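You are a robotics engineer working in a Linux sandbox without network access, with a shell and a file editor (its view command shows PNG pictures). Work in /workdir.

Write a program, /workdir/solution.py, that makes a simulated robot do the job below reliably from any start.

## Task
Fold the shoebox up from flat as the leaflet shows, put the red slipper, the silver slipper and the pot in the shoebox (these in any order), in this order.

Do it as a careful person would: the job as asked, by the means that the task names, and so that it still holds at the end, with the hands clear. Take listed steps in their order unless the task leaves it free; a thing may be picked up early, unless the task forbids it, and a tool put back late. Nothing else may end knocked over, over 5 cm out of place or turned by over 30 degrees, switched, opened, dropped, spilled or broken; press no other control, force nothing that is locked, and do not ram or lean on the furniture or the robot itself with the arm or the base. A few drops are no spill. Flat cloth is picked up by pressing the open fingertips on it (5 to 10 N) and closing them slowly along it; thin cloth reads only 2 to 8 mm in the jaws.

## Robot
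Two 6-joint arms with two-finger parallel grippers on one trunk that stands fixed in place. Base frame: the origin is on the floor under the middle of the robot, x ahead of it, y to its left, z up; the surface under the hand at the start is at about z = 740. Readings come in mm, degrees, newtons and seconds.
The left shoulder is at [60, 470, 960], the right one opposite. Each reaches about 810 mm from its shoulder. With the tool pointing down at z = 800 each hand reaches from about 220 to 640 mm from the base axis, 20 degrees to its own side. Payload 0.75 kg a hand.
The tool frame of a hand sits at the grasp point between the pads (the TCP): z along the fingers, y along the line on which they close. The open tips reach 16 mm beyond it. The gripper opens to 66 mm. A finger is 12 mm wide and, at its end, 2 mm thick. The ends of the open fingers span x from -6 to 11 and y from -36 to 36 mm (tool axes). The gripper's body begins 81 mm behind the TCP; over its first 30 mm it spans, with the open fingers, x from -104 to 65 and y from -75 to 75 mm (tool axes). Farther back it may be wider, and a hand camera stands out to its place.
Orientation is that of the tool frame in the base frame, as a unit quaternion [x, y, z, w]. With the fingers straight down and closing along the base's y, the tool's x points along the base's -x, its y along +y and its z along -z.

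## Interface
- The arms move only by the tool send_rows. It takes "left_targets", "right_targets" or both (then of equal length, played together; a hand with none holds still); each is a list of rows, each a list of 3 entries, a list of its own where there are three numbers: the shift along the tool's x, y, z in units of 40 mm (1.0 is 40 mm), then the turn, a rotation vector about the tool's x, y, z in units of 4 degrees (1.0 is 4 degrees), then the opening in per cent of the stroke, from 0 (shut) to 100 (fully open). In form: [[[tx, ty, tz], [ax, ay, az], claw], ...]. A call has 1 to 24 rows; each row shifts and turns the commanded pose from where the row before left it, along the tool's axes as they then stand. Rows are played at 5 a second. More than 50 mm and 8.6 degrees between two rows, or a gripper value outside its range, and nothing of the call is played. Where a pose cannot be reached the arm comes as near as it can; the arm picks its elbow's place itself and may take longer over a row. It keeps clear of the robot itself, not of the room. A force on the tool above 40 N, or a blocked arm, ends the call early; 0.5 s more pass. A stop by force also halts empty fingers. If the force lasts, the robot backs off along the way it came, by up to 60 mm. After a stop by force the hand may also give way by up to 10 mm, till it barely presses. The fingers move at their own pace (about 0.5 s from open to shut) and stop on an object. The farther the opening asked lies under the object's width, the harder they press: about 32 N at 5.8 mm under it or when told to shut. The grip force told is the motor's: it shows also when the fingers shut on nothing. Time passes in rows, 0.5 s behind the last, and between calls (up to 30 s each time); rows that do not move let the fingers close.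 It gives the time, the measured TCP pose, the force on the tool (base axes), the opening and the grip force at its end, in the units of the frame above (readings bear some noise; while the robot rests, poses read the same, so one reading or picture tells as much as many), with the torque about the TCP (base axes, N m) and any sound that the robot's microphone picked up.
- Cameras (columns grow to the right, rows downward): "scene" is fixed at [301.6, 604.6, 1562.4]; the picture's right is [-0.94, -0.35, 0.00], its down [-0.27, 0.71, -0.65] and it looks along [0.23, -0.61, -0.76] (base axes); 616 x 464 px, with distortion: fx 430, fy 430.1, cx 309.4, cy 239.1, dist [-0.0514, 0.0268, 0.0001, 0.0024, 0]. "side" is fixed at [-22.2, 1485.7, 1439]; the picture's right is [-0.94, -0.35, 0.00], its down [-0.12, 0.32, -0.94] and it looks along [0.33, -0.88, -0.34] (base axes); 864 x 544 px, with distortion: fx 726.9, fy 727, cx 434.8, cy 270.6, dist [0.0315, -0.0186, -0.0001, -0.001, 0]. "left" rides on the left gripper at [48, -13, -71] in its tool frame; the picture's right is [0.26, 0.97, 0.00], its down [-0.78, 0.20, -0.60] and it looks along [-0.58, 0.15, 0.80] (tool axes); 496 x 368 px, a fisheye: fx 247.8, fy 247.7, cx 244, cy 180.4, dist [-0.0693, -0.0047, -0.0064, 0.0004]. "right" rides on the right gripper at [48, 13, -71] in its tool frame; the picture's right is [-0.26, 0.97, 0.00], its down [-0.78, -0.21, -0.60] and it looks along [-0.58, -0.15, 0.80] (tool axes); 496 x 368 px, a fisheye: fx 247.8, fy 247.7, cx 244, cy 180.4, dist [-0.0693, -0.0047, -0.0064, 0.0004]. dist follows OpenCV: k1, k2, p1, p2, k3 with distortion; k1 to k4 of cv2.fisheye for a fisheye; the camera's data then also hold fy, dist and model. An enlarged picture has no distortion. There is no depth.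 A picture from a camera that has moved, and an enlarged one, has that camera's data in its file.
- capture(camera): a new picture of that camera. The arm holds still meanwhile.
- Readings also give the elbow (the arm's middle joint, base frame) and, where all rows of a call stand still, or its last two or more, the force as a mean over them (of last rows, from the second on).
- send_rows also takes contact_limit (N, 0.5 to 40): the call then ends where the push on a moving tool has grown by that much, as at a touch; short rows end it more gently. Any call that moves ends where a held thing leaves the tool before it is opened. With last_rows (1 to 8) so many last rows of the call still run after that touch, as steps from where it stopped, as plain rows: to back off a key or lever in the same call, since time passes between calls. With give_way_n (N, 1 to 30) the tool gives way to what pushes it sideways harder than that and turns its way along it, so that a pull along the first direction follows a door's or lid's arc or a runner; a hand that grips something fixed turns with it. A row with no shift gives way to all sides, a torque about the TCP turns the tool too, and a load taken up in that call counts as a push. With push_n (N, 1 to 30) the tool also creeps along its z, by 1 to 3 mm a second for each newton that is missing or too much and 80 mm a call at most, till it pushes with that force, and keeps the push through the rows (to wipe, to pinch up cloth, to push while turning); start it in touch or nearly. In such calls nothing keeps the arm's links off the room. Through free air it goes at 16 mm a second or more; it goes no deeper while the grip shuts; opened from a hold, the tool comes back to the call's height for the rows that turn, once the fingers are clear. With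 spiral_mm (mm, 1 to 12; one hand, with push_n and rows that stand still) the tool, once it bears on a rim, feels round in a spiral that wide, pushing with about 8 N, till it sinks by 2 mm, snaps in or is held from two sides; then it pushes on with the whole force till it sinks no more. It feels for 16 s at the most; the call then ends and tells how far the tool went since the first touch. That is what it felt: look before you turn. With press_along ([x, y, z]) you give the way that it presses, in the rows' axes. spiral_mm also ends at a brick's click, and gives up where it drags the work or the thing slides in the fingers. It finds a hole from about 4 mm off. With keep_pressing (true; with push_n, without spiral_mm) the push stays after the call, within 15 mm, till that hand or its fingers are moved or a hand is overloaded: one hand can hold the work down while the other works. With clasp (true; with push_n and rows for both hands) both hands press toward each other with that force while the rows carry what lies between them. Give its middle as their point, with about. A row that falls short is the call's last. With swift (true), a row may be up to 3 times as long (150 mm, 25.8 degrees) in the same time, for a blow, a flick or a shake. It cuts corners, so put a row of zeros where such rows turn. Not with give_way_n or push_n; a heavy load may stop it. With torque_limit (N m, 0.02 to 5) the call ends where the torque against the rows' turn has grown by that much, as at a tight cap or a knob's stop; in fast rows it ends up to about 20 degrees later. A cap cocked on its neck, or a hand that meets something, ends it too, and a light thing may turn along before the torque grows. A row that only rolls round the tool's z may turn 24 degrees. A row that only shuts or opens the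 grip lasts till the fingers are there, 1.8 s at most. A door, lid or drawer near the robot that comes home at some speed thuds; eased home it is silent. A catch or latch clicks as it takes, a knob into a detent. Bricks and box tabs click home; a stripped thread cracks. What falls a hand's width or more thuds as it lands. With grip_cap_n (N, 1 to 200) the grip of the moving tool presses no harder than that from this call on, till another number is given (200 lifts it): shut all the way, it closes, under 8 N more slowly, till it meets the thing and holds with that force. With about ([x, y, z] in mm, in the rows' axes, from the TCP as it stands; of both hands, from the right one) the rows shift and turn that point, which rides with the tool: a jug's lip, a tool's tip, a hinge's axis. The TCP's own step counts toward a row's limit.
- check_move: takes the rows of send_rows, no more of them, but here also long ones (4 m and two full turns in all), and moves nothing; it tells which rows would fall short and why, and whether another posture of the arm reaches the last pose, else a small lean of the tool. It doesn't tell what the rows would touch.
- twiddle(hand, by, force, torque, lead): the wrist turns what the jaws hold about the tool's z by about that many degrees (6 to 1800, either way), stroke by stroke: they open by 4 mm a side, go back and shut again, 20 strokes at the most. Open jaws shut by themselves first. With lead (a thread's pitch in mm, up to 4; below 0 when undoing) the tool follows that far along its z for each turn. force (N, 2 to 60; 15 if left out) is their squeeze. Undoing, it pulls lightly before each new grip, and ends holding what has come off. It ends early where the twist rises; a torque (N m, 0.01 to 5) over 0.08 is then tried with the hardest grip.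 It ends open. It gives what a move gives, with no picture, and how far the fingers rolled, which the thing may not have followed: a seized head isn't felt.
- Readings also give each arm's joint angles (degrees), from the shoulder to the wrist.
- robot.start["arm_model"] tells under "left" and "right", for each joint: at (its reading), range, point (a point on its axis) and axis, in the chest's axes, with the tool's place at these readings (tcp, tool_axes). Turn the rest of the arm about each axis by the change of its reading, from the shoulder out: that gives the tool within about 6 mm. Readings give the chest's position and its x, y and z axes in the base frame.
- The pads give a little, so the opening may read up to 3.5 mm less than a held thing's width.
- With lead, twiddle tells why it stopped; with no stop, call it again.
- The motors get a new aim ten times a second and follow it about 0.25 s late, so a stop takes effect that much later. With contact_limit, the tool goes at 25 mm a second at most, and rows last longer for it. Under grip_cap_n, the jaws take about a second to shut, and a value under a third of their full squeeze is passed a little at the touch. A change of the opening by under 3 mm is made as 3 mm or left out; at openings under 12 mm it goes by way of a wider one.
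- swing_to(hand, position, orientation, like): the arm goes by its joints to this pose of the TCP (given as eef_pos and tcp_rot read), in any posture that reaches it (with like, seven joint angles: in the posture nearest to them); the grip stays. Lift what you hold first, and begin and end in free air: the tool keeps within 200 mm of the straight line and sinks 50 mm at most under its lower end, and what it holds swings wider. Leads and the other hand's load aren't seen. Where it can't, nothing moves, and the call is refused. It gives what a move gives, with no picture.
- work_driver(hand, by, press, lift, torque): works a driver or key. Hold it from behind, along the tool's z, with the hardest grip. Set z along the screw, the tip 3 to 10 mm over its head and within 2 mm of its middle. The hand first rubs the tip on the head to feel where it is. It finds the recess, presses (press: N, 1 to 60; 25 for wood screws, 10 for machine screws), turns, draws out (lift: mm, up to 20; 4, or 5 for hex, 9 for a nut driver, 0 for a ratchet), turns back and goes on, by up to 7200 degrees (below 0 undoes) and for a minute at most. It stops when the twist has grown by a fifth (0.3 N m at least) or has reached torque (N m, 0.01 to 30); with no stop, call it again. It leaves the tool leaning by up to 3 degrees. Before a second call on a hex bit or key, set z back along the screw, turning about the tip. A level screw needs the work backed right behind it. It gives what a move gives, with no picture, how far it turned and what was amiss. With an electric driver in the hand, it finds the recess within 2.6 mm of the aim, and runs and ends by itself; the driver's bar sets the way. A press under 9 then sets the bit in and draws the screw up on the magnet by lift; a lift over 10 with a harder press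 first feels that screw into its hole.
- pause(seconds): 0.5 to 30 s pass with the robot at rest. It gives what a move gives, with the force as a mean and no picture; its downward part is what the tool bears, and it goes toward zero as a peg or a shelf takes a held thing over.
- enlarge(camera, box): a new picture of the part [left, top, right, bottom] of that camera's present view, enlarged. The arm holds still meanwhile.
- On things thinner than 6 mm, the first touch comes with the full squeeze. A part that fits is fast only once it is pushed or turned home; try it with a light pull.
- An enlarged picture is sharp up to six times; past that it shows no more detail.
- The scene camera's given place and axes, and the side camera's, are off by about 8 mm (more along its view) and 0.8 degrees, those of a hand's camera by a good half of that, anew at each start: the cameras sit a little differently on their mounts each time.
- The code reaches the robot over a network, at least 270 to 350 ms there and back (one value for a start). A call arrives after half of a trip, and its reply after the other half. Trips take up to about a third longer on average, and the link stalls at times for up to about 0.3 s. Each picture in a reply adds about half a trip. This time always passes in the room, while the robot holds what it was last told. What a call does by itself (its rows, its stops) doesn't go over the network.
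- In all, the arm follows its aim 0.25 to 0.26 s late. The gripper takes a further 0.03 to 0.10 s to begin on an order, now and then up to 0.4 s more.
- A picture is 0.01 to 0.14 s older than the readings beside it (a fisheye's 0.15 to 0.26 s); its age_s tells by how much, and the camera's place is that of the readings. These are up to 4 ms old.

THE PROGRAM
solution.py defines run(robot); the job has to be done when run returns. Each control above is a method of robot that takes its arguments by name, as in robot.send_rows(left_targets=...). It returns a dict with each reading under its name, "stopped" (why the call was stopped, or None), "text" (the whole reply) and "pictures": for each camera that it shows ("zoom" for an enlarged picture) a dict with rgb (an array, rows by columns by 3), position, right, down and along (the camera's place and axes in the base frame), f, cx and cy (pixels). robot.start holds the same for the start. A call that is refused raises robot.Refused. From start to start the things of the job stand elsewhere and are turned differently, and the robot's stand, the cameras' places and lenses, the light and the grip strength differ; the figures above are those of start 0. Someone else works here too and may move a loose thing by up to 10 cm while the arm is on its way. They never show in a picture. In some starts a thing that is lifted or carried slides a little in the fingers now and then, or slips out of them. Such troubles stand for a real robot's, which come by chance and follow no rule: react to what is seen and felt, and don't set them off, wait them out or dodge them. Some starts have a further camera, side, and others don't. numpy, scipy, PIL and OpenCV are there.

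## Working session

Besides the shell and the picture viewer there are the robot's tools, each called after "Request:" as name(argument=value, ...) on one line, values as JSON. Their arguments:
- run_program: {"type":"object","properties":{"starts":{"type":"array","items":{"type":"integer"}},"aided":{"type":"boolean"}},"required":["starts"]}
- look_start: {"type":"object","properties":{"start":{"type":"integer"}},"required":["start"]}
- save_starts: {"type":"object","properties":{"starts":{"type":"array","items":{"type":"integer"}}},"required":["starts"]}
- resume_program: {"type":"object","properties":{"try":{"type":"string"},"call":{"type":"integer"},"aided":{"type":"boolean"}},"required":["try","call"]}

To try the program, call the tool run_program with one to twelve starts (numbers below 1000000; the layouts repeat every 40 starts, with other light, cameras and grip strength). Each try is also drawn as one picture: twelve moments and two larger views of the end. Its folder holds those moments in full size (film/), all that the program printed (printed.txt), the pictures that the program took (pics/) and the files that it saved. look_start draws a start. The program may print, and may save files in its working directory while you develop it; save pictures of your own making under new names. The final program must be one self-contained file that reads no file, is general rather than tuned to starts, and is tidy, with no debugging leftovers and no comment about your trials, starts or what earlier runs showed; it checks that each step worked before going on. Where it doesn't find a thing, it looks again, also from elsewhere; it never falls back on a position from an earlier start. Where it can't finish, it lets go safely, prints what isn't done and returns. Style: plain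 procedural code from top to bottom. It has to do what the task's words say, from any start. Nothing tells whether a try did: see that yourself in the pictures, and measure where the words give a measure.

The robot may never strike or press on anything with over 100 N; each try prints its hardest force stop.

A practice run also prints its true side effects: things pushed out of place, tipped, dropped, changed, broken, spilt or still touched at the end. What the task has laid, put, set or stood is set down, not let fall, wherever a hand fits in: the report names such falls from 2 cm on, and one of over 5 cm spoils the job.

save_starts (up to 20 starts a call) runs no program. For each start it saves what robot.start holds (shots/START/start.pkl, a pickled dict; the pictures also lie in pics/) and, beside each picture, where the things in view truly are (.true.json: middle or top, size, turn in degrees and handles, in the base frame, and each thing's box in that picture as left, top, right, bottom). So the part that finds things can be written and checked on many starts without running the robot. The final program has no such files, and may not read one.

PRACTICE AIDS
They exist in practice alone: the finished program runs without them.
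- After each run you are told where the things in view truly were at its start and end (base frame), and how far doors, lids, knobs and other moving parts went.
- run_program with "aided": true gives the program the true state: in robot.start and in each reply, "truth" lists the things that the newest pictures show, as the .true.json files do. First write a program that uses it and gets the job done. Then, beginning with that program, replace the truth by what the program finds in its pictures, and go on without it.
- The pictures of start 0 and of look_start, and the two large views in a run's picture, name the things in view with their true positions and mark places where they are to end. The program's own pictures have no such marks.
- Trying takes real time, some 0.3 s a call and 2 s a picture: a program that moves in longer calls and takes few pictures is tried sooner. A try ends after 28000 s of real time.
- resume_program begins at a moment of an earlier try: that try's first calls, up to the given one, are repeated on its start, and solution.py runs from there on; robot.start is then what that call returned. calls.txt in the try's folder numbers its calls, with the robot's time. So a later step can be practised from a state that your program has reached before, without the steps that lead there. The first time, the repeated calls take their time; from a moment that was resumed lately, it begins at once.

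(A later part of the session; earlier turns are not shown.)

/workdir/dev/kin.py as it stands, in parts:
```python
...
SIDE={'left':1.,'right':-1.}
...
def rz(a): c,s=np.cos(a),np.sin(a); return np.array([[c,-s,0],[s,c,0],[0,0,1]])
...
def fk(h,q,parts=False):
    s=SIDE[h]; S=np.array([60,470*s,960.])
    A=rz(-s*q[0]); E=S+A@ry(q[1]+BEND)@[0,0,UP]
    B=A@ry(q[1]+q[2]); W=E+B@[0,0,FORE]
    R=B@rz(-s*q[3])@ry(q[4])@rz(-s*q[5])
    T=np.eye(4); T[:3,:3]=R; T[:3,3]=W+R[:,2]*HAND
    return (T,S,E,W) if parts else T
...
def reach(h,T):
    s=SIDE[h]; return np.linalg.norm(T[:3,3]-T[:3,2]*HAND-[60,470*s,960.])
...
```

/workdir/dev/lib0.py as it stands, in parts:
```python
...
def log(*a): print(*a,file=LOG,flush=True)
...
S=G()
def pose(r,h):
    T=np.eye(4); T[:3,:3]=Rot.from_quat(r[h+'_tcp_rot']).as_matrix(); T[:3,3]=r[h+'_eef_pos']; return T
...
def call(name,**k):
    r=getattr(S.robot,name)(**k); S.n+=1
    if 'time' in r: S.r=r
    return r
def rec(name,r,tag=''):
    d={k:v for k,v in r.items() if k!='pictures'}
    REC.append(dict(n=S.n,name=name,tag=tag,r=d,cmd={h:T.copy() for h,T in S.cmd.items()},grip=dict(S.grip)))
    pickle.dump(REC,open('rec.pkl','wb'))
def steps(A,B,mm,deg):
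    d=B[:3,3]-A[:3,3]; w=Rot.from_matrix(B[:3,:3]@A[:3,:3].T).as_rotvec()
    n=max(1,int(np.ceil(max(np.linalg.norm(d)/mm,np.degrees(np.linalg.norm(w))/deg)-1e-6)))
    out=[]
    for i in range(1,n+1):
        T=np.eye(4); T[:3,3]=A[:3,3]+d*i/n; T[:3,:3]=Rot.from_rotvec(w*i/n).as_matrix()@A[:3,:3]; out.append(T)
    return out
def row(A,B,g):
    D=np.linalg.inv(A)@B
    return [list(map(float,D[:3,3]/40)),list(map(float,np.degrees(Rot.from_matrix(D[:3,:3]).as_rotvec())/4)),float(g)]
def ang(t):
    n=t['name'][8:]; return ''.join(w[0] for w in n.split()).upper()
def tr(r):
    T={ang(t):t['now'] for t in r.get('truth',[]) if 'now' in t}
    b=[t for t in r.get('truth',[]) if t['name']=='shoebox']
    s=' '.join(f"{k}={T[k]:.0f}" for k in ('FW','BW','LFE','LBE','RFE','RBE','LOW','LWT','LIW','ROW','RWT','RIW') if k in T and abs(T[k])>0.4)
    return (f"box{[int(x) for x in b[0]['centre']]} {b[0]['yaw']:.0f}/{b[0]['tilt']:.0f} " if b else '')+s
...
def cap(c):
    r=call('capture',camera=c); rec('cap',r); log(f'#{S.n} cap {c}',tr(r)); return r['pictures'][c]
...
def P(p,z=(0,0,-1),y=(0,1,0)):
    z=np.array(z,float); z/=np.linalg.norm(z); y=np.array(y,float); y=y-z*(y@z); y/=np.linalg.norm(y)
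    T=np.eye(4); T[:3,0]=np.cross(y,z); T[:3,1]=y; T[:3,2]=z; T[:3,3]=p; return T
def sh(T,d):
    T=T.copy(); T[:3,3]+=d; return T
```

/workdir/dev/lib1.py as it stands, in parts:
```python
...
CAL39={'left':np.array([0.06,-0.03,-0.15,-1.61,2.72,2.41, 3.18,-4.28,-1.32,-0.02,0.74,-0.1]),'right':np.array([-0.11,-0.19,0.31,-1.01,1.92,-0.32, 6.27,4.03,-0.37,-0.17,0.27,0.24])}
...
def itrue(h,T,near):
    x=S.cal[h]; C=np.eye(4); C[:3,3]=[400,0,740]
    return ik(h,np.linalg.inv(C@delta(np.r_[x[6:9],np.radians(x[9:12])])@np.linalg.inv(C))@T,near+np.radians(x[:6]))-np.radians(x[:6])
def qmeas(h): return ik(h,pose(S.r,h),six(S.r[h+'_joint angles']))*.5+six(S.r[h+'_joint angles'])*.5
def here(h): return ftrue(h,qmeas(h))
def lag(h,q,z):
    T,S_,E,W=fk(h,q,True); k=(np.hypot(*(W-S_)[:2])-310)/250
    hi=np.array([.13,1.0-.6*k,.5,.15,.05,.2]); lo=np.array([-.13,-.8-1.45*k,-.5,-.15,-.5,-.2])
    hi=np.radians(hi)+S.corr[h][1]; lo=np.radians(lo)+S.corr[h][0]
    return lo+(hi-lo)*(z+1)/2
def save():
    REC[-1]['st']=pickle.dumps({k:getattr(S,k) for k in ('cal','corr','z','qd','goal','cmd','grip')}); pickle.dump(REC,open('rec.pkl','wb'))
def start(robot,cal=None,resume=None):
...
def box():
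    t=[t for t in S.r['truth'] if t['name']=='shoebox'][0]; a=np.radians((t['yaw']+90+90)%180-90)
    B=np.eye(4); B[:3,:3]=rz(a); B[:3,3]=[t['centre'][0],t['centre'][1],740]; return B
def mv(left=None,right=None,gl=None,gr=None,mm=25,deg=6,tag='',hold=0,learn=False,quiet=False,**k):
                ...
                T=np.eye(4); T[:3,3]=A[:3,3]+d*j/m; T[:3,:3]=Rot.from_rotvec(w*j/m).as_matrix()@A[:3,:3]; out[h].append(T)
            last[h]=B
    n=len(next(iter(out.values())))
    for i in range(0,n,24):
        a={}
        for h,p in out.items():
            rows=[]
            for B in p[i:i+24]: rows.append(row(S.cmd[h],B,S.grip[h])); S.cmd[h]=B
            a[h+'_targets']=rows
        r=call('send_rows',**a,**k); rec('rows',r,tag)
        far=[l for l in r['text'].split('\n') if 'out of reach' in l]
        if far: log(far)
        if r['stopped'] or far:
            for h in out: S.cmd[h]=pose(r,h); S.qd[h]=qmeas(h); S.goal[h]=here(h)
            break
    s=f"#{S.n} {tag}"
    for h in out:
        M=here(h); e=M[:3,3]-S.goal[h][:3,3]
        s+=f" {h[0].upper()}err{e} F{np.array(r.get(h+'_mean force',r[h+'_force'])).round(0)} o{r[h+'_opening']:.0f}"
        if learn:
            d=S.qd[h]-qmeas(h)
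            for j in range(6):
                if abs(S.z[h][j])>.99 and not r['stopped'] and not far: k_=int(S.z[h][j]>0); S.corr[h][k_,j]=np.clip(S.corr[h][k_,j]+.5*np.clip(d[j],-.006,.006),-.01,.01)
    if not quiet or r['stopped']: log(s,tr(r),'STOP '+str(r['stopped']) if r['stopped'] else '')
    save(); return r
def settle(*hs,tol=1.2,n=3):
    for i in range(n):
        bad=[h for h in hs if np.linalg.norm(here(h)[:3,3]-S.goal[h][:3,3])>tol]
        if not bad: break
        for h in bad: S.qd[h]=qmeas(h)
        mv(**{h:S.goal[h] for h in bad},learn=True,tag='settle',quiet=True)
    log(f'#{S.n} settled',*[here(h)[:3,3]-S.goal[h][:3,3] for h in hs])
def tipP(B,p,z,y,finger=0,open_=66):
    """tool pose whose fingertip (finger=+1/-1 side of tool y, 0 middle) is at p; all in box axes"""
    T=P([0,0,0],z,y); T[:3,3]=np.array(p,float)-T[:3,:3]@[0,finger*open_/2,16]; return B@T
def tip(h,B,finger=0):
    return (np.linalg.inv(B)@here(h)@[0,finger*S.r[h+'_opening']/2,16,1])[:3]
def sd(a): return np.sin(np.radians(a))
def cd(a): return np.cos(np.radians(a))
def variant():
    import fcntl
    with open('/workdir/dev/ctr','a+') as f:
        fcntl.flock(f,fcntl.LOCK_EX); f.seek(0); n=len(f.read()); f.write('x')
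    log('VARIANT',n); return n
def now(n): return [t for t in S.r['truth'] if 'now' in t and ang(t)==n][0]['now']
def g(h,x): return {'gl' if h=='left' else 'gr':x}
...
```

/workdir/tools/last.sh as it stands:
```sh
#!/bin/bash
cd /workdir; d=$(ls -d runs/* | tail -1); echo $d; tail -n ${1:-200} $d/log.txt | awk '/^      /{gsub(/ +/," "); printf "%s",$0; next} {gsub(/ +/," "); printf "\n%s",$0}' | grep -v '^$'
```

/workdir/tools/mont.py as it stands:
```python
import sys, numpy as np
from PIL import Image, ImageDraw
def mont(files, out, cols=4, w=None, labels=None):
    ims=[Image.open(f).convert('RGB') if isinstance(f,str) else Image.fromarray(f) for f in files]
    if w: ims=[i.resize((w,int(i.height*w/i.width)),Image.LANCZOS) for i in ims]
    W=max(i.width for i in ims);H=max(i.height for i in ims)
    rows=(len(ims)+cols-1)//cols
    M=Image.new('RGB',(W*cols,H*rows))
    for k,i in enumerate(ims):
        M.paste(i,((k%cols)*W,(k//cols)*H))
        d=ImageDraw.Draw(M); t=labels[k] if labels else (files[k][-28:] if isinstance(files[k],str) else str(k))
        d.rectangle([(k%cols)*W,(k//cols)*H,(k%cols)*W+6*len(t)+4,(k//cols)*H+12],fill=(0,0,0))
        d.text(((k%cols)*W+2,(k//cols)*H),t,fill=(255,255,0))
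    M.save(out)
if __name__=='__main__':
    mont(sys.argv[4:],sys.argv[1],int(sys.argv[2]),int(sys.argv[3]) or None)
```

```bash
cd /workdir; tools/last.sh | sed 's/box\[/[/; s/, 741\]/]/'
```

```text
runs/014_start39
#3 Lerr[-1. 1.5 -8.7] F[-5. 9. -1.] o66 [411, -17] -91/0 
=== cap 6 dep -5 bias -1.3
#8 settled [-0.5 0.4 -3.4]
#9 touch Lerr[ 0.8 -0.2 2.8] F[-5. 8. 18.] o66 [412, -18] -91/0  [-70.3 1.3] [-136.2 -0.1] 65.9 0.4 A 0.0
#10 close Lerr[ 1.2 -2.1 2.9] F[-5. 7. 15.] o58 [414, -19] -91/0  [-75.5 1.4] [-133.8 -0.1] 58.3 0.9 A 0.0
#11 cap Lerr[ 1.2 -2.6 6.4] F[-5. 7. 20.] o57 [414, -19] -91/0  [-76.1 1.5] [-133.3 0. ] 57.2 4.8 A 0.1
#12 t2 Lerr[ 0.8 -2.7 6. ] F[-8. 11. 18.] o57 [415, -19] -91/0 FW=3  [-77.5 1.4] [-134.5 2.7] 57.0 4.1 A 2.9
#13 t5 Lerr[ 1.2 -3. 6. ] F[-8. 10. 18.] o57 [415, -19] -91/0 FW=6  [-77.1 1.4] [-133.8 5.5] 56.8 3.7 A 5.7
#14 t10 Lerr[ 1.1 -3.3 5.8] F[-8. 9. 17.] o57 [415, -19] -91/0 FW=11  [-77.2 1.1] [-133.3 10.4] 56.8 3.7 A 10.8
#15 t16 Lerr[ 4.3 -3.2 5.3] F[-5. 5. 13.] o49 [415, -19] -91/0  [-77.7 1.9] [-125. 14.7] 49.0 0.1 A 0.1
#16 open Lerr[ 2.7 -4.7 7.5] F[-1. -0. 3.] o66 [419, -21] -91/0  [-75.3 1.8] [-138.5 19.1] 65.5 0.0 A 0.2
#17 up Lerr[ 0.2 0.6 -4.1] F[-0. 2. -6.] o66 [418, -20] -92/0  [-79.3 55.9] [-145.1 55.9] 65.9 0.1 A 0.2
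=== cap 9 dep -7 bias -1.3
#22 settled [ 0.2 0.9 -1.3]
#23 touch Lerr[0.3 0.3 2.8] F[-7. 11. 15.] o66 [420, -21] -91/0  [-70.4 1.2] [-136. -0.2] 65.7 0.0 A 0.2
#24 close Lerr[ 0.6 -1.1 2.7] F[-6. 9. 15.] o60 [421, -22] -91/0  [-73.9 1.2] [-133.9 -0.2] 60.0 3.9 A 0.0
#25 cap Lerr[ 0.4 -5.2 8.4] F[-5. 6. 22.] o52 [425, -23] -91/0  [-82.2 1.5] [-133.8 -0. ] 51.7 4.1 A 0.1
#26 t2 Lerr[ 1.2 -5.5 7.8] F[-7. 8. 18.] o49 [426, -23] -91/0  [-83.5 1.2] [-132.7 2.4] 49.2 0.1 A 0.1
#27 open Lerr[ 0.7 -5.8 8.5] F[ 0. -2. 2.] o65 [432, -25] -92/0  [-83.4 1.7] [-148.7 3.3] 65.4 0.0 A 0.0
#28 up Lerr[-0.4 0.1 -3.2] F[-1. 2. -5.] o66 [431, -24] -92/0  [-83.8 56.8] [-149.3 56.9] 65.5 0.1 A 0.0
=== cap 4 dep -4 bias -1.3
#33 settled [-0.7 1.3 -3.8]
#34 touch Lerr[-1. 1.9 2.7] F[-4. 8. 15.] o65 [433, -26] -91/0  [-72. 1.1] [-137.2 -0.3] 65.2 0.1 A 0.0
#35 close Lerr[ 0.4 -0.4 2.9] F[-3. 5. 14.] o58 [434, -27] -91/0  [-75. 1.5] [-133.2 -0.1] 58.3 0.6 A 0.0
#36 cap Lerr[-0.4 -0.9 5.3] F[-3. 4. 17.] o55 [435, -27] -91/0  [-78.5 1.3] [-133.2 -0.1] 54.7 5.4 A 0.0
#37 t2 Lerr[ 0.2 -2.3 5.1] F[-9. 11. 13.] o55 [436, -27] -91/0 FW=3  [-78.8 1.4] [-133.5 2.9] 54.7 5.1 A 3.1
#38 t5 Lerr[ 0.9 -2.5 5. ] F[-8. 11. 13.] o55 [436, -28] -91/0 FW=6  [-78.1 1.5] [-132.7 5.6] 54.7 5.1 A 5.8
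#39 t10 Lerr[ 3. -2.6 4.1] F[-6. 9. 10.] o50 [437, -28] -91/0  [-79.4 1.1] [-128.4 9.1] 49.6 0.1 A 0.0
#40 open Lerr[ 0.1 -3.9 5.6] F[-8. 9. 13.] o65 [440, -30] -91/0  [-77.9 1.1] [-142. 12.2] 65.0 0.1 A 0.2
#41 up Lerr[ 0.2 -1.3 -2.8] F[-1. 2. -5.] o66 [439, -28] -92/0  [-78.7 57.3] [-144.6 57.1] 65.9 0.1 A 0.2
=== cap 7 dep -6 bias -1.3
#46 settled [-0.9 -0.8 -1.6]
#47 touch Lerr[ 0.4 -1.9 3. ] F[-2. 4. 12.] o66 [439, -28] -92/0  [-69.6 1.5] [-135.5 -0. ] 65.9 0.2 A 0.2
#48 close Lerr[-0.6 -2.3 2.9] F[-5. 6. 11.] o60 [441, -28] -91/0  [-74. 1.4] [-134. -0.1] 60.0 5.1 A 0.4
#49 cap Lerr[-0.4 -2.5 6.8] F[-8. 11. 16.] o60 [441, -28] -91/0  [-73.9 0.9] [-133.8 -0.5] 59.9 4.8 A 0.3
#50 t2 Lerr[ 0.6 -3.8 7. ] F[-7. 11. 14.] o60 [442, -29] -91/0 FW=3  [-73.7 1.3] [-133.6 2.8] 59.9 4.2 A 3.3
#51 t5 Lerr[ 0.6 -3.9 6.8] F[-8. 9. 13.] o60 [442, -29] -91/0 FW=6  [-73.8 1.1] [-133.3 5.7] 59.7 4.7 A 6.4
#52 t10 Lerr[ 0.5 -4.3 7. ] F[-8. 8. 11.] o60 [442, -29] -91/0 FW=12  [-74.1 1.2] [-132.7 11.1] 59.5 7.8 A 11.9
#53 t16 Lerr[ 0.2 -4.2 7. ] F[-8. 8. 11.] o59 [442, -29] -91/0 FW=18  [-74.7 1.4] [-131.3 17.1] 58.7 4.8 A 18.2
#54 t22 Lerr[ 2.4 -3.7 5.9] F[-7. 8. 10.] o50 [441, -29] -91/0 FW=4  [-75.3 1.8] [-122.2 20.4] 50.5 0.0 A 3.8
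#55 open Lerr[-0.8 -4.7 8.1] F[-8. 8. 14.] o64 [443, -30] -91/0 FW=4  [-74.5 1.4] [-133.7 25.3] 63.8 0.0 A 3.9
#56 up Lerr[ 0.5 -0.1 -1.1] F[ 1. -2. -4.] o66 [444, -29] -91/0 FW=4  [-73.3 58.9] [-138.8 58.9] 65.5 0.0 A 3.9
```

```bash
cd /workdir; cat > solution.py <<'E'
import sys,time; sys.path.insert(0,'/workdir/dev')
from lib1 import *
def flip(h,su,v,name,cap_,dep,bias,top):
    s=SIDE[h]; y=np.array([s,0,0]); f=-su*s
    def L(B,t,u,z,o): return tipP(B,[su*u,v,z],[su*sd(t),0,-cd(t)],y,f,o)
    def rep(): log('      ',tip(h,box(),f)[[0,2]],tip(h,box(),-f)[[0,2]],S.r[h+'_opening'],S.r[h+'_finger_force'],'A',now(name))
    B=box(); o=66; a=now(name); log('=== cap',cap_,'dep',dep,'bias',bias)
    if a>15: o=min(66,57*cd(a)+10)
    mv(**{h:L(B,bias,69.5,70,o)},**g(h,o/.66),quiet=True,grip_cap_n=20); mv(**{h:L(B,bias,69.5,14,o)},mm=6,learn=True,quiet=True); settle(h)
    mv(**{h:L(B,bias,69.5,-3,o)},mm=3,tag='touch'); rep()
    if a<15: mv(**g(h,59/.66),hold=3,tag='close'); rep()
    else: mv(**g(h,0),hold=6,grip_cap_n=cap_,tag='close'); rep()
    o2=S.r[h+'_opening']; u=69.5+(o-o2)/2
    mv(**{h:L(B,1.5,u,dep,o2)},mm=3,deg=1,tag='load'); rep()
    if a<15: mv(**g(h,50/.66),grip_cap_n=cap_,hold=2,tag='cap'); rep()
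    for t in (8,16,24,32,42,52):
        if t>top: break
        r=mv(**{h:L(B,t,u,dep,o2)},deg=2,tag=f't{t:.0f}'); rep(); tt=t
        if r[h+'_opening']<52 and a<15 or r['stopped']: break
    mv(**{h:L(B,tt,u,-3,o2)},**g(h,100),hold=2,grip_cap_n=20,tag='open'); rep()
    mv(**{h:[L(B,tt,u-3,5,66),L(B,0,u-3,8,66),L(B,0,u-3,70,66)]},tag='up'); rep()
def run(robot):
    start(robot,CAL39)
    B=box(); mv(left=tipP(B,[-100,70,150],[0,0,-1],[1,0,0]),mm=40,deg=8)
    for c,d,b,top in ((11,-12,-.8,42),(11,-12,-.8,42),(11,-12,-.8,42)): flip('left',-1,88,'FW',c,d,b,top)
E
```

```text
(no output)
```

Request:
run_program(starts=[39], aided=true)

```text
start 39: the program ran to its end; ended at 100 s after 45 calls; force stops 0; side effects: none; picture: runs/015_start39/film.png
truly, at the start (base frame, mm): shoebox middle [411.0, -17.0, 741.0], turned -91.0 degrees; red slipper middle [403.0, 336.0, 758.0], turned -56.0 degrees; shoebox inside top [415.0, -17.0, 742.0], turned -91.0 degrees; silver slipper middle [327.0, -298.0, 758.0], turned 14.0 degrees; pot middle [534.0, -286.0, 759.0], turned -86.0 degrees; shoebox left front ear middle [311.0, 123.0, 741.0], turned to 0.0 degrees (shut 90.0, open 0.0); shoebox right front ear middle [305.0, -152.0, 741.0], turned to 0.0 degrees (shut 90.0, open 0.0); shoebox right outer wall middle [408.0, -152.0, 741.0], turned to 0.0 degrees (shut 90.0, open 0.0); shoebox right wall top middle [407.0, -182.0, 741.0], turned to 0.0 degrees (shut 90.0, open 0.0); shoebox front wall middle [307.0, -15.0, 741.0], turned to 0.0 degrees (shut 90.0, open 0.0); shoebox right inner wall middle [407.0, -213.0, 741.0], turned to 0.0 degrees (shut 90.0, open 0.0); shoebox left outer wall middle [414.0, 117.0, 741.0], turned to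 0.0 degrees (shut 90.0, open 0.0); shoebox left wall top middle [415.0, 148.0, 741.0], turned to 0.0 degrees (shut 90.0, open 0.0); shoebox left inner wall middle [416.0, 178.0, 741.0], turned to 0.0 degrees (shut 90.0, open 0.0); shoebox right back ear middle [511.0, -157.0, 741.0], turned to 0.0 degrees (shut 90.0, open 0.0); shoebox left back ear middle [517.0, 118.0, 741.0], turned to 0.0 degrees (shut 90.0, open 0.0)
truly, at the end (base frame, mm): shoebox middle [431.0, -23.0, 741.0], turned -89.0 degrees; red slipper middle [403.0, 336.0, 758.0], turned -56.0 degrees; shoebox inside top [435.0, -23.0, 742.0], turned -89.0 degrees; silver slipper middle [327.0, -298.0, 758.0], turned 14.0 degrees; pot middle [534.0, -286.0, 759.0], turned -86.0 degrees; shoebox left front ear middle [329.0, 113.0, 754.0], turned to 0.0 degrees (shut 90.0, open 0.0); shoebox front wall middle [330.0, -25.0, 754.0], turned to 27.7 degrees (shut 90.0, open 0.0); shoebox left outer wall middle [429.0, 111.0, 741.0], turned to 0.0 degrees (shut 90.0, open 0.0); shoebox left wall top middle [428.0, 142.0, 741.0], turned to -0.0 degrees (shut 90.0, open 0.0); shoebox left inner wall middle [428.0, 172.0, 741.0], turned to -0.0 degrees (shut 90.0, open 0.0); shoebox left back ear middle [532.0, 116.0, 741.0], turned to 0.0 degrees (shut 90.0, open 0.0); shoebox right front ear middle [334.0, -163.0, 754.0], turned to 0.0 degrees (shut 90.0, open 0.0); shoebox back wall middle [536.0, -21.0, 741.0], turned to 0.1 degrees (shut 90.0, open 0.0); shoebox right outer wall middle [434.0, -158.0, 741.0], turned to 0.0 degrees (shut 90.0, open 0.0); shoebox right wall top middle [434.0, -189.0, 741.0], turned to 0.0 degrees (shut 90.0, open 0.0); shoebox right inner wall middle [435.0, -219.0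, 741.0], turned to 0.0 degrees (shut 90.0, open 0.0)
truly, parts that move: shoebox left front ear turns from 90 (shut) to 0 (open) degrees: 0 at the start, 0 to 0.1 on the way, 0 at the end; shoebox right front ear turns from 90 (shut) to 0 (open) degrees: 0 at the start, 0 to 0.1 on the way, 0 at the end; shoebox right outer wall turns from 90 (shut) to 0 (open) degrees: 0 at the start, 0 to 0.2 on the way, 0 at the end; shoebox right wall top turns from 90 (shut) to 0 (open) degrees: 0 at the start, 0 to 0 on the way, 0 at the end; shoebox front wall turns from 90 (shut) to 0 (open) degrees: 0 at the start, 0 to 60.8 on the way, 27.7 at the end; shoebox right inner wall turns from 90 (shut) to 0 (open) degrees: 0 at the start, 0 to 0 on the way, 0 at the end; shoebox left outer wall turns from 90 (shut) to 0 (open) degrees: 0 at the start, 0 to 0.1 on the way, 0 at the end; shoebox left wall top turns from 90 (shut) to 0 (open) degrees: 0 at the start, 0 to 0 on the way, -0 at the end
```

```bash
cd /workdir; tools/last.sh | sed 's/box\[/[/; s/, 741\]/]/'
```

```text
runs/015_start39
#3 Lerr[-1.1 1.7 -8.9] F[-5. 9. -1.] o66 [411, -17] -91/0 
=== cap 11 dep -12 bias -0.8
#8 settled [ 0. 0.9 -3.3]
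#9 touch Lerr[ 0.4 -2. 4.1] F[-5. 8. 16.] o65 [413, -18] -91/0  [-71.3 1.1] [-136.7 0.1] 65.4 0.1 A 0.0
#10 close Lerr[ 1.5 -2. 4.1] F[-5. 8. 17.] o62 [412, -19] -91/0  [-70.7 1.2] [-133.2 0.1] 62.5 10.6 A 0.0
#11 load Lerr[ 2.4 -3.8 12.8] F[-10. 15. 26.] o62 [414, -20] -91/0 FW=2  [-71.8 1.2] [-134.1 2. ] 62.3 10.4 A 1.5
#12 cap Lerr[ 3.3 -4.6 12.5] F[-9. 13. 25.] o62 [415, -21] -90/0 FW=2  [-70.3 0.9] [-132.6 1.8] 62.3 10.6 A 1.5
#13 t8 Lerr[ 9. -4.9 11.6] F[ 0. 6. 20.] o49 [415, -21] -91/0 FW=1  [-72.2 1.1] [-121.3 6.7] 49.4 0.0 A 1.0
#14 open Lerr[ 2.7 -3. 4.5] F[ 5. -8. 1.] o66 [416, -20] -91/0 FW=1  [-71.6 1.6] [-137. 10.] 65.9 0.0 A 0.9
#15 up Lerr[-1.3 0. -2.6] F[-2. 2. -4.] o66 [416, -20] -91/0 FW=1  [-74.6 67.5] [-140.5 67.3] 65.9 0.1 A 0.9
=== cap 11 dep -12 bias -0.8
#20 settled [-0.4 0.3 -1.2]
#21 touch Lerr[ 2. -0.9 4.2] F[-6. 9. 14.] o66 [417, -21] -91/0 FW=1  [-68.6 1.4] [-134.1 0.1] 65.5 0.1 A 0.9
#22 close Lerr[ 3.3 -3. 4. ] F[-6. 8. 14.] o63 [420, -23] -90/0 FW=1  [-70.1 1.1] [-133. -0.1] 62.9 11.2 A 1.0
#23 load Lerr[ 4. -4.5 12.8] F[-12. 14. 25.] o63 [421, -23] -90/0 FW=3  [-70.2 1.3] [-133.1 1.9] 62.9 11.7 A 2.9
#24 cap Lerr[ 4.7 -5. 12.3] F[-9. 12. 23.] o63 [422, -24] -90/0 FW=3  [-70.7 0.8] [-133.4 1.5] 62.7 10.7 A 2.9
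#25 t8 Lerr[ 4.7 -5. 12.4] F[-8. 11. 20.] o62 [422, -25] -90/0 FW=10  [-70.6 1. ] [-132.7 8.5] 62.5 10.7 A 9.9
#26 t16 Lerr[ 4.6 -5.5 12.8] F[-8. 10. 20.] o62 [422, -25] -90/0 FW=19  [-70.8 1.4] [-130.8 17.4] 62.1 9.3 A 19.0
#27 t24 Lerr[ 2.2 -6.4 12.6] F[-7. 7. 20.] o56 [423, -25] -90/0 FW=26  [-77. 2.1] [-128.7 24.6] 56.4 9.1 A 26.5
#28 t32 Lerr[ 0.5 -6.5 11.7] F[-9. 9. 20.] o54 [423, -25] -90/0 FW=34  [-79.3 2.1] [-125.7 30.5] 54.5 9.8 A 33.5
#29 t42 Lerr[ 0.8 -6.5 11.7] F[-9. 6. 17.] o54 [423, -25] -90/0 FW=44  [-78.7 2.7] [-119.3 38.7] 54.3 9.9 A 43.7
#30 open Lerr[-1. -4.6 7. ] F[ 9. -12. 1.] o65 [424, -23] -90/0 FW=17  [-77.6 3.2] [-126.1 47. ] 65.4 0.1 A 16.8
#31 up Lerr[-0.8 1.1 -2.3] F[-1. 2. -5.] o66 [424, -22] -90/0 FW=17  [-75.3 67.7] [-141.2 67.7] 65.9 0.0 A 16.8
=== cap 11 dep -12 bias -0.8
#35 settled [ 0.5 -0.3 -0.2]
#36 touch Lerr[ 1.8 -0.8 4.2] F[-6. 7. 14.] o65 [427, -24] -90/0 FW=17  [-70.3 1.3] [-135.6 0.3] 65.4 0.1 A 16.8
#37 close Lerr[ 2.2 -3.4 4.3] F[-4. 5. 13.] o53 [430, -23] -89/0 FW=17  [-77.6 1.4] [-130.2 0.2] 52.6 8.6 A 17.1
#38 load Lerr[ 3.2 -4.9 12.8] F[-10. 14. 22.] o52 [431, -24] -88/0 FW=20  [-76.2 1.1] [-128.6 1.9] 52.4 10.5 A 19.5
#39 t8 Lerr[ 3.2 -5.3 12.7] F[-9. 12. 22.] o52 [432, -25] -88/0 FW=26  [-77.1 1.1] [-128.9 7.6] 52.2 10.0 A 25.9
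#40 t16 Lerr[ 3.5 -5.5 12.7] F[-9. 11. 20.] o52 [432, -25] -88/0 FW=34  [-76.8 1.2] [-127.1 14.6] 52.1 8.9 A 33.9
#41 t24 Lerr[ 3. -5.8 13. ] F[-9. 9. 18.] o51 [432, -25] -88/0 FW=42  [-77.9 1.6] [-124.7 21.7] 50.9 9.8 A 42.1
#42 t32 Lerr[ 3.3 -5.9 13.2] F[-9. 10. 20.] o50 [432, -25] -88/0 FW=50  [-77.8 1.9] [-120.8 28.3] 50.5 9.6 A 50.5
#43 t42 Lerr[ 3.8 -6.1 13.6] F[-9. 8. 16.] o50 [431, -26] -89/0 FW=61  [-77.9 2.5] [-115.4 35.8] 50.2 10.1 A 60.8
#44 open Lerr[-0.6 -6.3 9.8] F[ 8. -12. 3.] o65 [432, -26] -89/0 FW=28  [-77.9 2.7] [-126.3 46.1] 65.0 0.1 A 27.7
#45 up Lerr[ 0.1 -0.1 -2.8] F[-1. 1. -5.] o66 [431, -23] -89/0 FW=28  [-77.8 67.2] [-143.7 67.2] 65.9 0.1 A 27.7
```

```bash
cd /workdir; cat > solution.py <<'E'
import sys,time; sys.path.insert(0,'/workdir/dev')
from lib1 import *
def arc(h,su,v,name,tops):
    s=SIDE[h]; y=np.array([s,0,0]); f=su*s
    B=box(); a=now(name)
    def L(d,z): return tipP(B,[su*(76-d),v,z],[0,0,-1],y,f,66)
    def W(t):
        if t<84:
            res=np.interp(t,[a,60,84],[57*sd(a)-2,16,15]); return L(-57*cd(t)+.1*res-sd(t),1+57*sd(t)-res)
        return L(-42*cd(t)-sd(t),1+42*sd(t)-cd(t))
    def rep(): log('      ',tip(h,box(),f)[[0,2]],'A',now(name))
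    mv(**{h:L(-57*cd(a)-5,70)},**g(h,100),quiet=True,grip_cap_n=200); mv(**{h:L(-57*cd(a)-5,4)},mm=10,learn=True,quiet=True); settle(h)
    t=a
    for top in tops:
        while t<top:
            t1=min(top,t+20); r=mv(**{h:[W(x) for x in np.linspace(t,t1,5)]},mm=6,tag=f'arc{t1:.0f}'); rep(); t=t1
            if r['stopped']: return
        back=max(50,.6*(top-16)-15)
        mv(**{h:[W(x) for x in np.linspace(t,back,8)]},mm=8,tag='back'); rep(); t=back
    mv(**{h:sh(S.goal[h],[0,0,70])},tag='up'); rep()
def run(robot):
    start(robot,resume=('/workdir/runs/015_start39',45))
    B=box()
    pin=lambda z:tipP(B,[25,-70,z],[0,sd(30),-cd(30)],[-1,0,0],0)
    mv(right=pin(150),gr=60,mm=40,deg=8); mv(right=pin(20),mm=15); mv(right=pin(-6),mm=5,tag='pin')
    arc('left',-1,75,'FW',[90,110,130,150,170])
    cap('scene'); cap('left'); cap('right')
E
```

```text
(no output)
```

Request:
resume_program(try="015_start39", call=45, aided=true)

```text
start 39: the program ran to its end; ended at 177 s after 39 calls; force stops 0; side effects: shoebox is still touched; picture: runs/016_start39/film.png
truly, at the start (base frame, mm): shoebox middle [411.0, -17.0, 741.0], turned -91.0 degrees; red slipper middle [403.0, 336.0, 758.0], turned -56.0 degrees; shoebox inside top [415.0, -17.0, 742.0], turned -91.0 degrees; silver slipper middle [327.0, -298.0, 758.0], turned 14.0 degrees; pot middle [534.0, -286.0, 759.0], turned -86.0 degrees; shoebox left front ear middle [311.0, 123.0, 741.0], turned to 0.0 degrees (shut 90.0, open 0.0); shoebox right front ear middle [305.0, -152.0, 741.0], turned to 0.0 degrees (shut 90.0, open 0.0); shoebox right outer wall middle [408.0, -152.0, 741.0], turned to 0.0 degrees (shut 90.0, open 0.0); shoebox right wall top middle [407.0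, -182.0, 741.0], turned to 0.0 degrees (shut 90.0, open 0.0); shoebox front wall middle [307.0, -15.0, 741.0], turned to 0.0 degrees (shut 90.0, open 0.0); shoebox right inner wall middle [407.0, -213.0, 741.0], turned to 0.0 degrees (shut 90.0, open 0.0); shoebox left outer wall middle [414.0, 117.0, 741.0], turned to 0.0 degrees (shut 90.0, open 0.0); shoebox left wall top middle [415.0, 148.0, 741.0], turned to 0.0 degrees (shut 90.0, open 0.0); shoebox left inner wall middle [416.0, 178.0, 741.0], turned to 0.0 degrees (shut 90.0, open 0.0); shoebox right back ear middle [511.0, -157.0, 741.0], turned to 0.0 degrees (shut 90.0, open 0.0); shoebox left back ear middle [517.0, 118.0, 741.0], turned to 0.0 degrees (shut 90.0, open 0.0)
truly, at the end (base frame, mm): shoebox middle [446.0, -16.0, 741.0], turned -92.0 degrees; red slipper middle [403.0, 336.0, 758.0], turned -56.0 degrees; shoebox inside top [450.0, -16.0, 742.0], turned -92.0 degrees; silver slipper middle [327.0, -298.0, 758.0], turned 14.0 degrees; pot middle [534.0, -286.0, 759.0], turned -86.0 degrees; shoebox right outer wall middle [443.0, -150.0, 741.0], turned to 0.0 degrees (shut 90.0, open 0.0); shoebox right wall top middle [442.0, -181.0, 741.0], turned to 0.0 degrees (shut 90.0, open 0.0); shoebox right back ear middle [546.0, -156.0, 741.0], turned to 0.1 degrees (shut 90.0, open 0.0); shoebox back wall middle [551.0, -19.0, 741.0], turned to 0.2 degrees (shut 90.0, open 0.0); shoebox right front ear middle [360.0, -151.0, 767.0], turned to -5.6 degrees (shut 90.0, open 0.0); shoebox right inner wall middle [441.0, -211.0, 741.0], turned to 0.0 degrees (shut 90.0, open 0.0); shoebox front wall middle [367.0, -14.0, 769.0], turned to 83.6 degrees (shut 90.0, open 0.0); shoebox left front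 ear middle [368.0, 124.0, 768.0], turned to -5.6 degrees (shut 90.0, open 0.0); shoebox left outer wall middle [450.0, 119.0, 741.0], turned to 0.6 degrees (shut 90.0, open 0.0); shoebox left wall top middle [451.0, 150.0, 742.0], turned to -0.1 degrees (shut 90.0, open 0.0); shoebox left inner wall middle [452.0, 180.0, 742.0], turned to -0.1 degrees (shut 90.0, open 0.0)
truly, parts that move: shoebox left front ear turns from 90 (shut) to 0 (open) degrees: 0 at the start, -17.5 to 0.1 on the way, -5.6 at the end; shoebox right front ear turns from 90 (shut) to 0 (open) degrees: 0 at the start, -17.5 to 0.1 on the way, -5.6 at the end; shoebox right outer wall turns from 90 (shut) to 0 (open) degrees: 0 at the start, 0 to 0.2 on the way, 0 at the end; shoebox right wall top turns from 90 (shut) to 0 (open) degrees: 0 at the start, 0 to 0 on the way, 0 at the end; shoebox front wall turns from 90 (shut) to 0 (open) degrees: 0 at the start, 0 to 146.3 on the way, 83.6 at the end; shoebox right inner wall turns from 90 (shut) to 0 (open) degrees: 0 at the start, 0 to 0 on the way, 0 at the end; shoebox left outer wall turns from 90 (shut) to 0 (open) degrees: 0 at the start, 0 to 0.6 on the way, 0.6 at the end; shoebox left wall top turns from 90 (shut) to 0 (open) degrees: 0 at the start, -0.1 to 0 on the way, -0.1 at the end
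```

```bash
cd /workdir; tools/last.sh | sed 's/box\[/[/; s/, 741\]/]/'
```

```text
runs/016_start39
#46 Rerr[ -2.2 -1.1 -10.6] F[-7. -6. -0.] o40 [431, -23] -89/0 FW=28 
#47 Rerr[ -4.9 -2.7 -10.3] F[-6. -4. 4.] o40 [431, -23] -89/0 FW=28 
#48 pin Rerr[ 2.4 4.5 12.1] F[-10. -10. 23.] o41 [437, -18] -89/0 FW=28 
#53 settled [-0. -0.4 -0.8]
#54 arc48 Lerr[-3.3 -0.5 -5.2] F[-2. 1. -6.] o66 [438, -16] -89/0 FW=41  [-117.7 18.9] A 41.0
#55 arc68 Lerr[-5.7 -1.6 -5. ] F[-11. 11. 2.] o66 [439, -16] -90/0 FW=58  [-106.2 33.3] A 57.9
#56 arc88 Lerr[-4.7 -1.8 -4.2] F[-10. 9. 2.] o66 [440, -16] -90/0 FW=78  [-87.9 39. ] A 78.0
#57 arc90 Lerr[-5.3 -1.7 -3.9] F[-7. 7. 2.] o66 [440, -15] -90/0 FW=79  [-86.6 39.4] A 78.7
#58 back Lerr[-0.6 0. -2. ] F[ 2. -3. 2.] o66 [441, -15] -90/0 FW=44  [-117.5 24.2] A 43.7
#59 arc70 Lerr[-3.8 -1.2 -3.9] F[-8. 8. 2.] o66 [441, -15] -90/0 FW=61  [-104.1 35.3] A 60.6
#60 arc90 Lerr[-4.5 -1.9 -4. ] F[-9. 8. 2.] o66 [441, -15] -90/0 FW=79  [-86.9 39.4] A 78.9
#61 arc110 Lerr[-3.9 -2.5 -3.6] F[-11. 10. 3.] o66 [441, -15] -90/0 FW=97  [-71.9 37.6] A 97.3
#62 back Lerr[-0.7 0.6 -4.2] F[ 2. -3. 3.] o66 [442, -15] -90/0 FW=49  [-118.5 22. ] A 49.0
#63 arc70 Lerr[-2.7 -0.6 -3.2] F[-8. 9. 1.] o66 [442, -15] -90/0 FW=61  [-103.9 36. ] A 60.8
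#64 arc90 Lerr[-2.1 -1. -4.3] F[-10. 9. 3.] o66 [442, -15] -90/0 FW=80  [-85.6 39.1] A 80.2
#65 arc110 Lerr[-3.4 -1.9 -3.6] F[-11. 10. 3.] o66 [442, -15] -90/0 FW=97  [-72.5 37.7] A 96.6
#66 arc130 Lerr[-3.2 -2.2 -2. ] F[-8. 6. 4.] o66 [442, -15] -91/0 FW=118  [-60.6 32.3] A 118.2
#67 back Lerr[ 0.4 -0.7 -2.7] F[ 8. -9. -4.] o66 [442, -15] -91/0 FW=61  [-116.1 26.3] A 60.6
#68 arc73 Lerr[-1.6 0.5 -4.3] F[-7. 9. 1.] o66 [442, -14] -91/0 FW=64  [-100.9 36.1] A 64.5
#69 arc93 Lerr[-2.3 -0.3 -3.8] F[-9. 9. 2.] o66 [442, -14] -91/0 FW=82  [-84.3 39.4] A 82.2
#70 arc113 Lerr[-3.3 -1.1 -3.7] F[-10. 10. 2.] o66 [442, -14] -91/0 FW=100  [-71.1 36.6] A 100.5
#71 arc133 Lerr[-2.6 -1.6 -2.1] F[-11. 10. 4.] o66 [442, -14] -91/0 FW=123  [-58.1 30.4] A 122.8
#72 arc150 Lerr[-1.9 -3.2 2.4] F[-11. 11. 7.] o66 [443, -15] -91/0 FW=137  [-50.6 25.5] A 136.7
#73 back Lerr[ 0.6 1.3 -3.3] F[ 7. -9. -3.] o66 [443, -14] -91/0 FW=73 LFE=-1 RFE=-1  [-107. 33.9] A 73.1
#74 arc85 Lerr[-1.1 0.3 -5. ] F[-9. 9. 2.] o66 [443, -14] -91/0 FW=76 LFE=-1 RFE=-1  [-90. 38.1] A 75.9
#75 arc105 Lerr[-2.8 -1.3 -4.1] F[-9. 9. 2.] o66 [443, -14] -91/0 FW=90 LFE=-1 RFE=-1  [-77.2 37.9] A 90.2
#76 arc125 Lerr[-2.9 -1.7 -3.1] F[-8. 9. 3.] o66 [443, -14] -91/0 FW=112 LFE=-1 RFE=-1  [-64. 33.] A 112.2
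#77 arc145 Lerr[-2.7 -2.5 -1.5] F[-14. 15. 6.] o66 [444, -14] -91/0 FW=135 LFE=-1 RFE=-1  [-54.2 24.4] A 134.8
#78 arc165 Lerr[-0.2 -4.8 8.9] F[-11. 12. 13.] o66 [446, -16] -92/0 FW=144 LFE=-9 RFE=-9 LOW=1  [-48.4 21.4] A 143.5
#79 arc170 Lerr[ 0.1 -5.5 11. ] F[-14. 16. 16.] o66 [446, -16] -92/0 FW=146 LFE=-18 RFE=-18 LOW=1  [-47.2 20. ] A 146.3
#80 back Lerr[-0.2 0. -3.1] F[ 8. -10. -3.] o66 [446, -16] -92/0 FW=84 LFE=-6 RFE=-6 LOW=1  [-100.9 38.5] A 83.6
#81 up Lerr[-0.4 -0.1 -1. ] F[-1. 1. -5.] o66 [446, -16] -92/0 FW=84 LFE=-6 RFE=-6 LOW=1  [-101. 110.4] A 83.6
#82 cap scene [446, -16] -92/0 FW=84 LFE=-6 RFE=-6 LOW=1
#83 cap left [446, -16] -92/0 FW=84 LFE=-6 RFE=-6 LOW=1
#84 cap right [446, -16] -92/0 FW=84 LFE=-6 RFE=-6 LOW=1
```

```bash
cd /workdir; d=runs/016_start39; ls $d/pics | grep png; python3 tools/mont.py view/m.png 3 496 $(ls $d/pics/*.png | tail -3)
```

```text
106_scene.png
107_left.png
108_right.png
```

View /workdir/view/m.png

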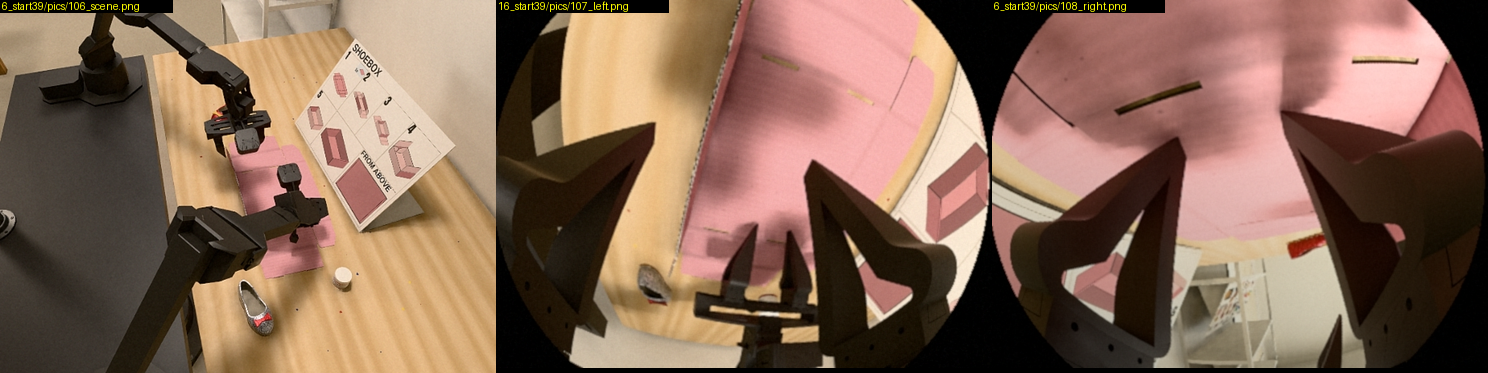

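```bash
cd /workdir; cat > dev/lib2.py <<'E'
from lib1 import *
import lib1
OTHER={'left':'right','right':'left'}
def box():
    T={ang(t):t for t in S.r['truth'] if 'pivot' in t}
    b=[t for t in S.r['truth'] if t['name']=='shoebox'][0]; a0=np.radians((b['yaw']+90+90)%180-90)
    M={'FW':(-76,0),'BW':(76,0),'LOW':(0,105.7),'ROW':(0,-105.7)}
    p=[(0,0)]+[M[k] for k in M if k in T]; q=[b['centre'][:2]]+[T[k]['pivot'][:2] for k in M if k in T]
    p=np.array(p,float); q=np.array(q,float); pc,qc=p.mean(0),q.mean(0); z=((q-qc)@[1,1j])*np.conj((p-pc)@[1,1j]); a=np.angle(z.sum()+8000*np.exp(1j*a0))
    B=np.eye(4); B[:3,:3]=rz(a); B[:2,3]=qc-rz(a)[:2,:2]@pc; B[2,3]=740; return B
def now(n):
    for e in [dict(r=S.r)]+REC[::-1]:
        for t in e['r'].get('truth',[]):
            if 'now' in t and ang(t)==n: return t['now']
def move(left=None,right=None,mm=25,deg=6,tag='',hold=0,learn=False,quiet=False,**k):
    """waypoints: T, (T,opening) or a list of them"""
    paths={}
    for h,w in (('left',left),('right',right)):
        if w is None: continue
        if not isinstance(w,list): w=[w]
        p=[];A=S.goal[h]; o=S.grip[h]*.66
        for x in w:
            B,o1=x if isinstance(x,tuple) else (x,o)
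            if B is None: B=A
            st=steps(A,B,mm,deg); p+=[(T,o+(o1-o)*(i+1)/len(st)) for i,T in enumerate(st)]; A=B; o=o1
        paths[h]=p; S.goal[h]=A; S.grip[h]=o/.66
    n=max(map(len,paths.values()))+hold
    cmds={}
    for h,p in paths.items():
        p+=[p[-1]]*(n-len(p)); cmds[h]=[]; far=max(reach(h,T) for T,o in p)
        if far>590: log('FAR',h,round(far))
        for T,o in p:
            q=itrue(h,T,S.qd[h]); S.z[h]=np.clip(S.z[h]+(q-S.qd[h])/np.radians(.06),-1,1); S.qd[h]=q
            cmds[h].append((fk(h,q+lag(h,q,S.z[h])),o))
    out={h:[] for h in cmds}; last=dict(S.cmd)
    for i in range(n):
        m=max(len(steps(last[h],cmds[h][i][0],45,8)) for h in cmds)
        for h in cmds:
            A,(B,o)=last[h],cmds[h][i]; d=B[:3,3]-A[:3,3]; w=Rot.from_matrix(B[:3,:3]@A[:3,:3].T).as_rotvec()
            for j in range(1,m+1):
                T=np.eye(4); T[:3,3]=A[:3,3]+d*j/m; T[:3,:3]=Rot.from_rotvec(w*j/m).as_matrix()@A[:3,:3]; out[h].append((T,o))
            last[h]=B
    n=len(next(iter(out.values())))
    for i in range(0,n,24):
        a={}
        for h,p in out.items():
            rows=[]
            for B,o in p[i:i+24]: rows.append(row(S.cmd[h],B,np.clip(o/.66,0,100))); S.cmd[h]=B
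            a[h+'_targets']=rows
        r=call('send_rows',**a,**k); rec('rows',r,tag)
        far=[l for l in r['text'].split('\n') if 'out of reach' in l]
        if far: log(far)
        if r['stopped'] or far:
            for h in out: S.cmd[h]=pose(r,h); S.qd[h]=qmeas(h); S.goal[h]=here(h)
            break
    s=f"#{S.n} {tag}"
    for h in out:
        M=here(h); e=M[:3,3]-S.goal[h][:3,3]
        s+=f" {h[0].upper()}{e.round(0)} F{np.array(r.get(h+'_mean force',r[h+'_force'])).round(0)} o{r[h+'_opening']:.0f}"
    if not quiet or r['stopped']: log(s.replace('. ',' ').replace('.]',']'),tr(r).replace('box','').replace(', 741',''),'STOP '+str(r['stopped'])[:90] if r['stopped'] else '',r.get('sound',''))
    save(); return r
def H(h,w,**k): return move(**{h:w},**k)
DOWN=[0,0,-1]
def travel(h,T,o=66,z=130):
    A=S.goal[h]; up=lambda T:sh(T,[0,0,max(0,756+z-T[2,3])])
    H(h,[up(A),(up(T),o)],mm=40,deg=8,quiet=True)
def park(h): travel(h,P([300,340*SIDE[h],950],y=[SIDE[h],0,0]))
def pinP(h,B,u,v,z,lean=12):
    s=SIDE[h]; return tipP(B,[u,v,z],[0,-s*sd(lean),-cd(lean)],[-s,0,0],0)
def pin(h,u,v,o=10,lean=12):
    B=box(); travel(h,pinP(h,B,u,v,70,lean),o); H(h,pinP(h,B,u,v,25,lean),mm=15,quiet=True); H(h,pinP(h,B,u,v,-2,lean),mm=5,tag='pin')
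def unpin(h): H(h,sh(S.goal[h],[0,0,90]),mm=15,quiet=True)
def drag(h,x,y):
    pin(h,0,SIDE[h]*40,60,0); d=np.r_[[x,y]-box()[:2,3],0]
    H(h,sh(S.goal[h],d),mm=8,tag='drag'); unpin(h)
def flip(h,n,hinge,along,y,name,top=48,span=57.2):
    """n: outward unit vector in box axes; hinge: its distance from the middle; along: offset vector"""
    n=np.array(n,float); f=-np.sign(n@y); bias=-1.0
    B=box(); a=now(name); d0=hinge+span+2.5-66
    def L(t,d,z,o): return tipP(B,n*d+along+[0,0,z],n*sd(t)+[0,0,-cd(t)],y,f,o)
    def rep(): log('      ',[round(float(tip(h,box(),k)@n),1) for k in (f,-f)],S.r[h+'_opening'],S.r[h+'_finger_force'],'A',now(name))
    travel(h,L(bias,d0,45,66)); H(h,L(bias,d0,14,66),mm=6,quiet=True,grip_cap_n=20); settle(h)
    H(h,L(bias,d0,-3,66),mm=3,tag='touch'); rep()
    H(h,(None,59),hold=3,tag='close'); rep()
    o=S.r[h+'_opening']; d=d0+(66-o)/2
    H(h,L(2,d-4,-7,o),mm=1.5,deg=1,tag='load'); rep()
    H(h,[(None,50)]+[L(t,d-4-t*.12,-7,o) for t in (10,20)],deg=2,grip_cap_n=7,tag='roll'); rep()
    ok=S.r[h+'_opening']>52; t=20
    if ok: t=top; H(h,[L(x,d-4-x*.12,-7,o) for x in np.linspace(28,top,4)],deg=3,tag='roll'); rep()
    d=d-2-t*.12
    H(h,(L(t,d,-1,o),66),hold=2,grip_cap_n=200,quiet=True)
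    H(h,[L(t,d-3,8,66),L(t/2,d-3,12,66),L(0,d-3,15,66),L(0,d-3,70,66)],tag='up')
def arc(h,su,v,name,top):
    s=SIDE[h]; y=np.array([s,0,0]); f=su*s
    B=box(); a=now(name)
    def L(d,z): return tipP(B,[su*(76-d),v,z],DOWN,y,f,66)
    def W(t):
        if t<84:
            res=np.interp(t,[a,a+30,84],[57*sd(a)-2,16,15]); return L(-57*cd(t)+.1*res-sd(t)+2,1+57*sd(t)-res)
        return L(-42*cd(t)-sd(t)+2,1+42*sd(t)-cd(t))
    travel(h,L(-57*cd(a)-5,70)); H(h,L(-57*cd(a)-5,4),mm=10,quiet=True); settle(h)
    for t0,t1 in ((a,60),(60,120),(120,top)): H(h,[W(x) for x in np.linspace(t0,t1,8)],mm=8,tag=f'arc{t1:.0f}')
    H(h,[W(x) for x in np.linspace(top,85,6)]+[sh(W(85),[0,0,40])],mm=12,tag='back')
def ear(h,su,top=150):
    s=SIDE[h]; y=np.array([s,0,0]); f=-su*s; B=box(); r=48
    def W(p,z=28):
        u=76-r*sd(p); v=103.4+r*cd(p)
        u+=np.interp(p,[0,60,90,180],[-13,-10,0,-1])*-1*(p<90)-1*(p>=90); v+=np.interp(p,[0,30,90,120,150],[0,11,12,9,6])
        o=np.interp(p,[0,20,70],[20,20,66]) if p<115 else min(66,78.5-u+np.interp(p,[115,135],[20,0]))
        return (tipP(B,[su*u,s*v,z],DOWN,y,f,o),o)
    T=sh(W(0)[0],B[:3,0]*su*12)
    travel(h,T,20); H(h,T,mm=15,quiet=True)
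    for t0,t1 in ((0,60),(60,110),(110,top)): H(h,[W(x) for x in np.linspace(t0,t1,7)],mm=10,tag=f'ear{t1:.0f}',hold=1)
    H(h,[W(x) for x in np.linspace(top,75,6)]+[W(75,80)],mm=14,tag='back')
E
cat > solution.py <<'E'
import sys,time; sys.path.insert(0,'/workdir/dev')
from lib2 import *
def run(robot):
    start(robot,CAL39)
    drag('left',378,-10)
    for h,su,name in (('right',1,'BW'),('left',-1,'FW')):
        s=SIDE[h]; o=OTHER[h]; park(o)
        for i in range(3):
            flip(h,[su,0,0],76,np.array([0,s*88,0]),np.array([s,0,0]),name)
            if now(name)>15: break
        else: return
        travel(h,tipP(box(),[su*100,s*90,100],DOWN,[s,0,0]))
        pin(o,-su*15,-s*70)
        arc(h,su,s*80,name,165)
        unpin(o)
    pin('right',0,-65)
    ear('left',-1); ear('left',1)
    cap('scene'); cap('left')
E
```

```text
(no output)
```

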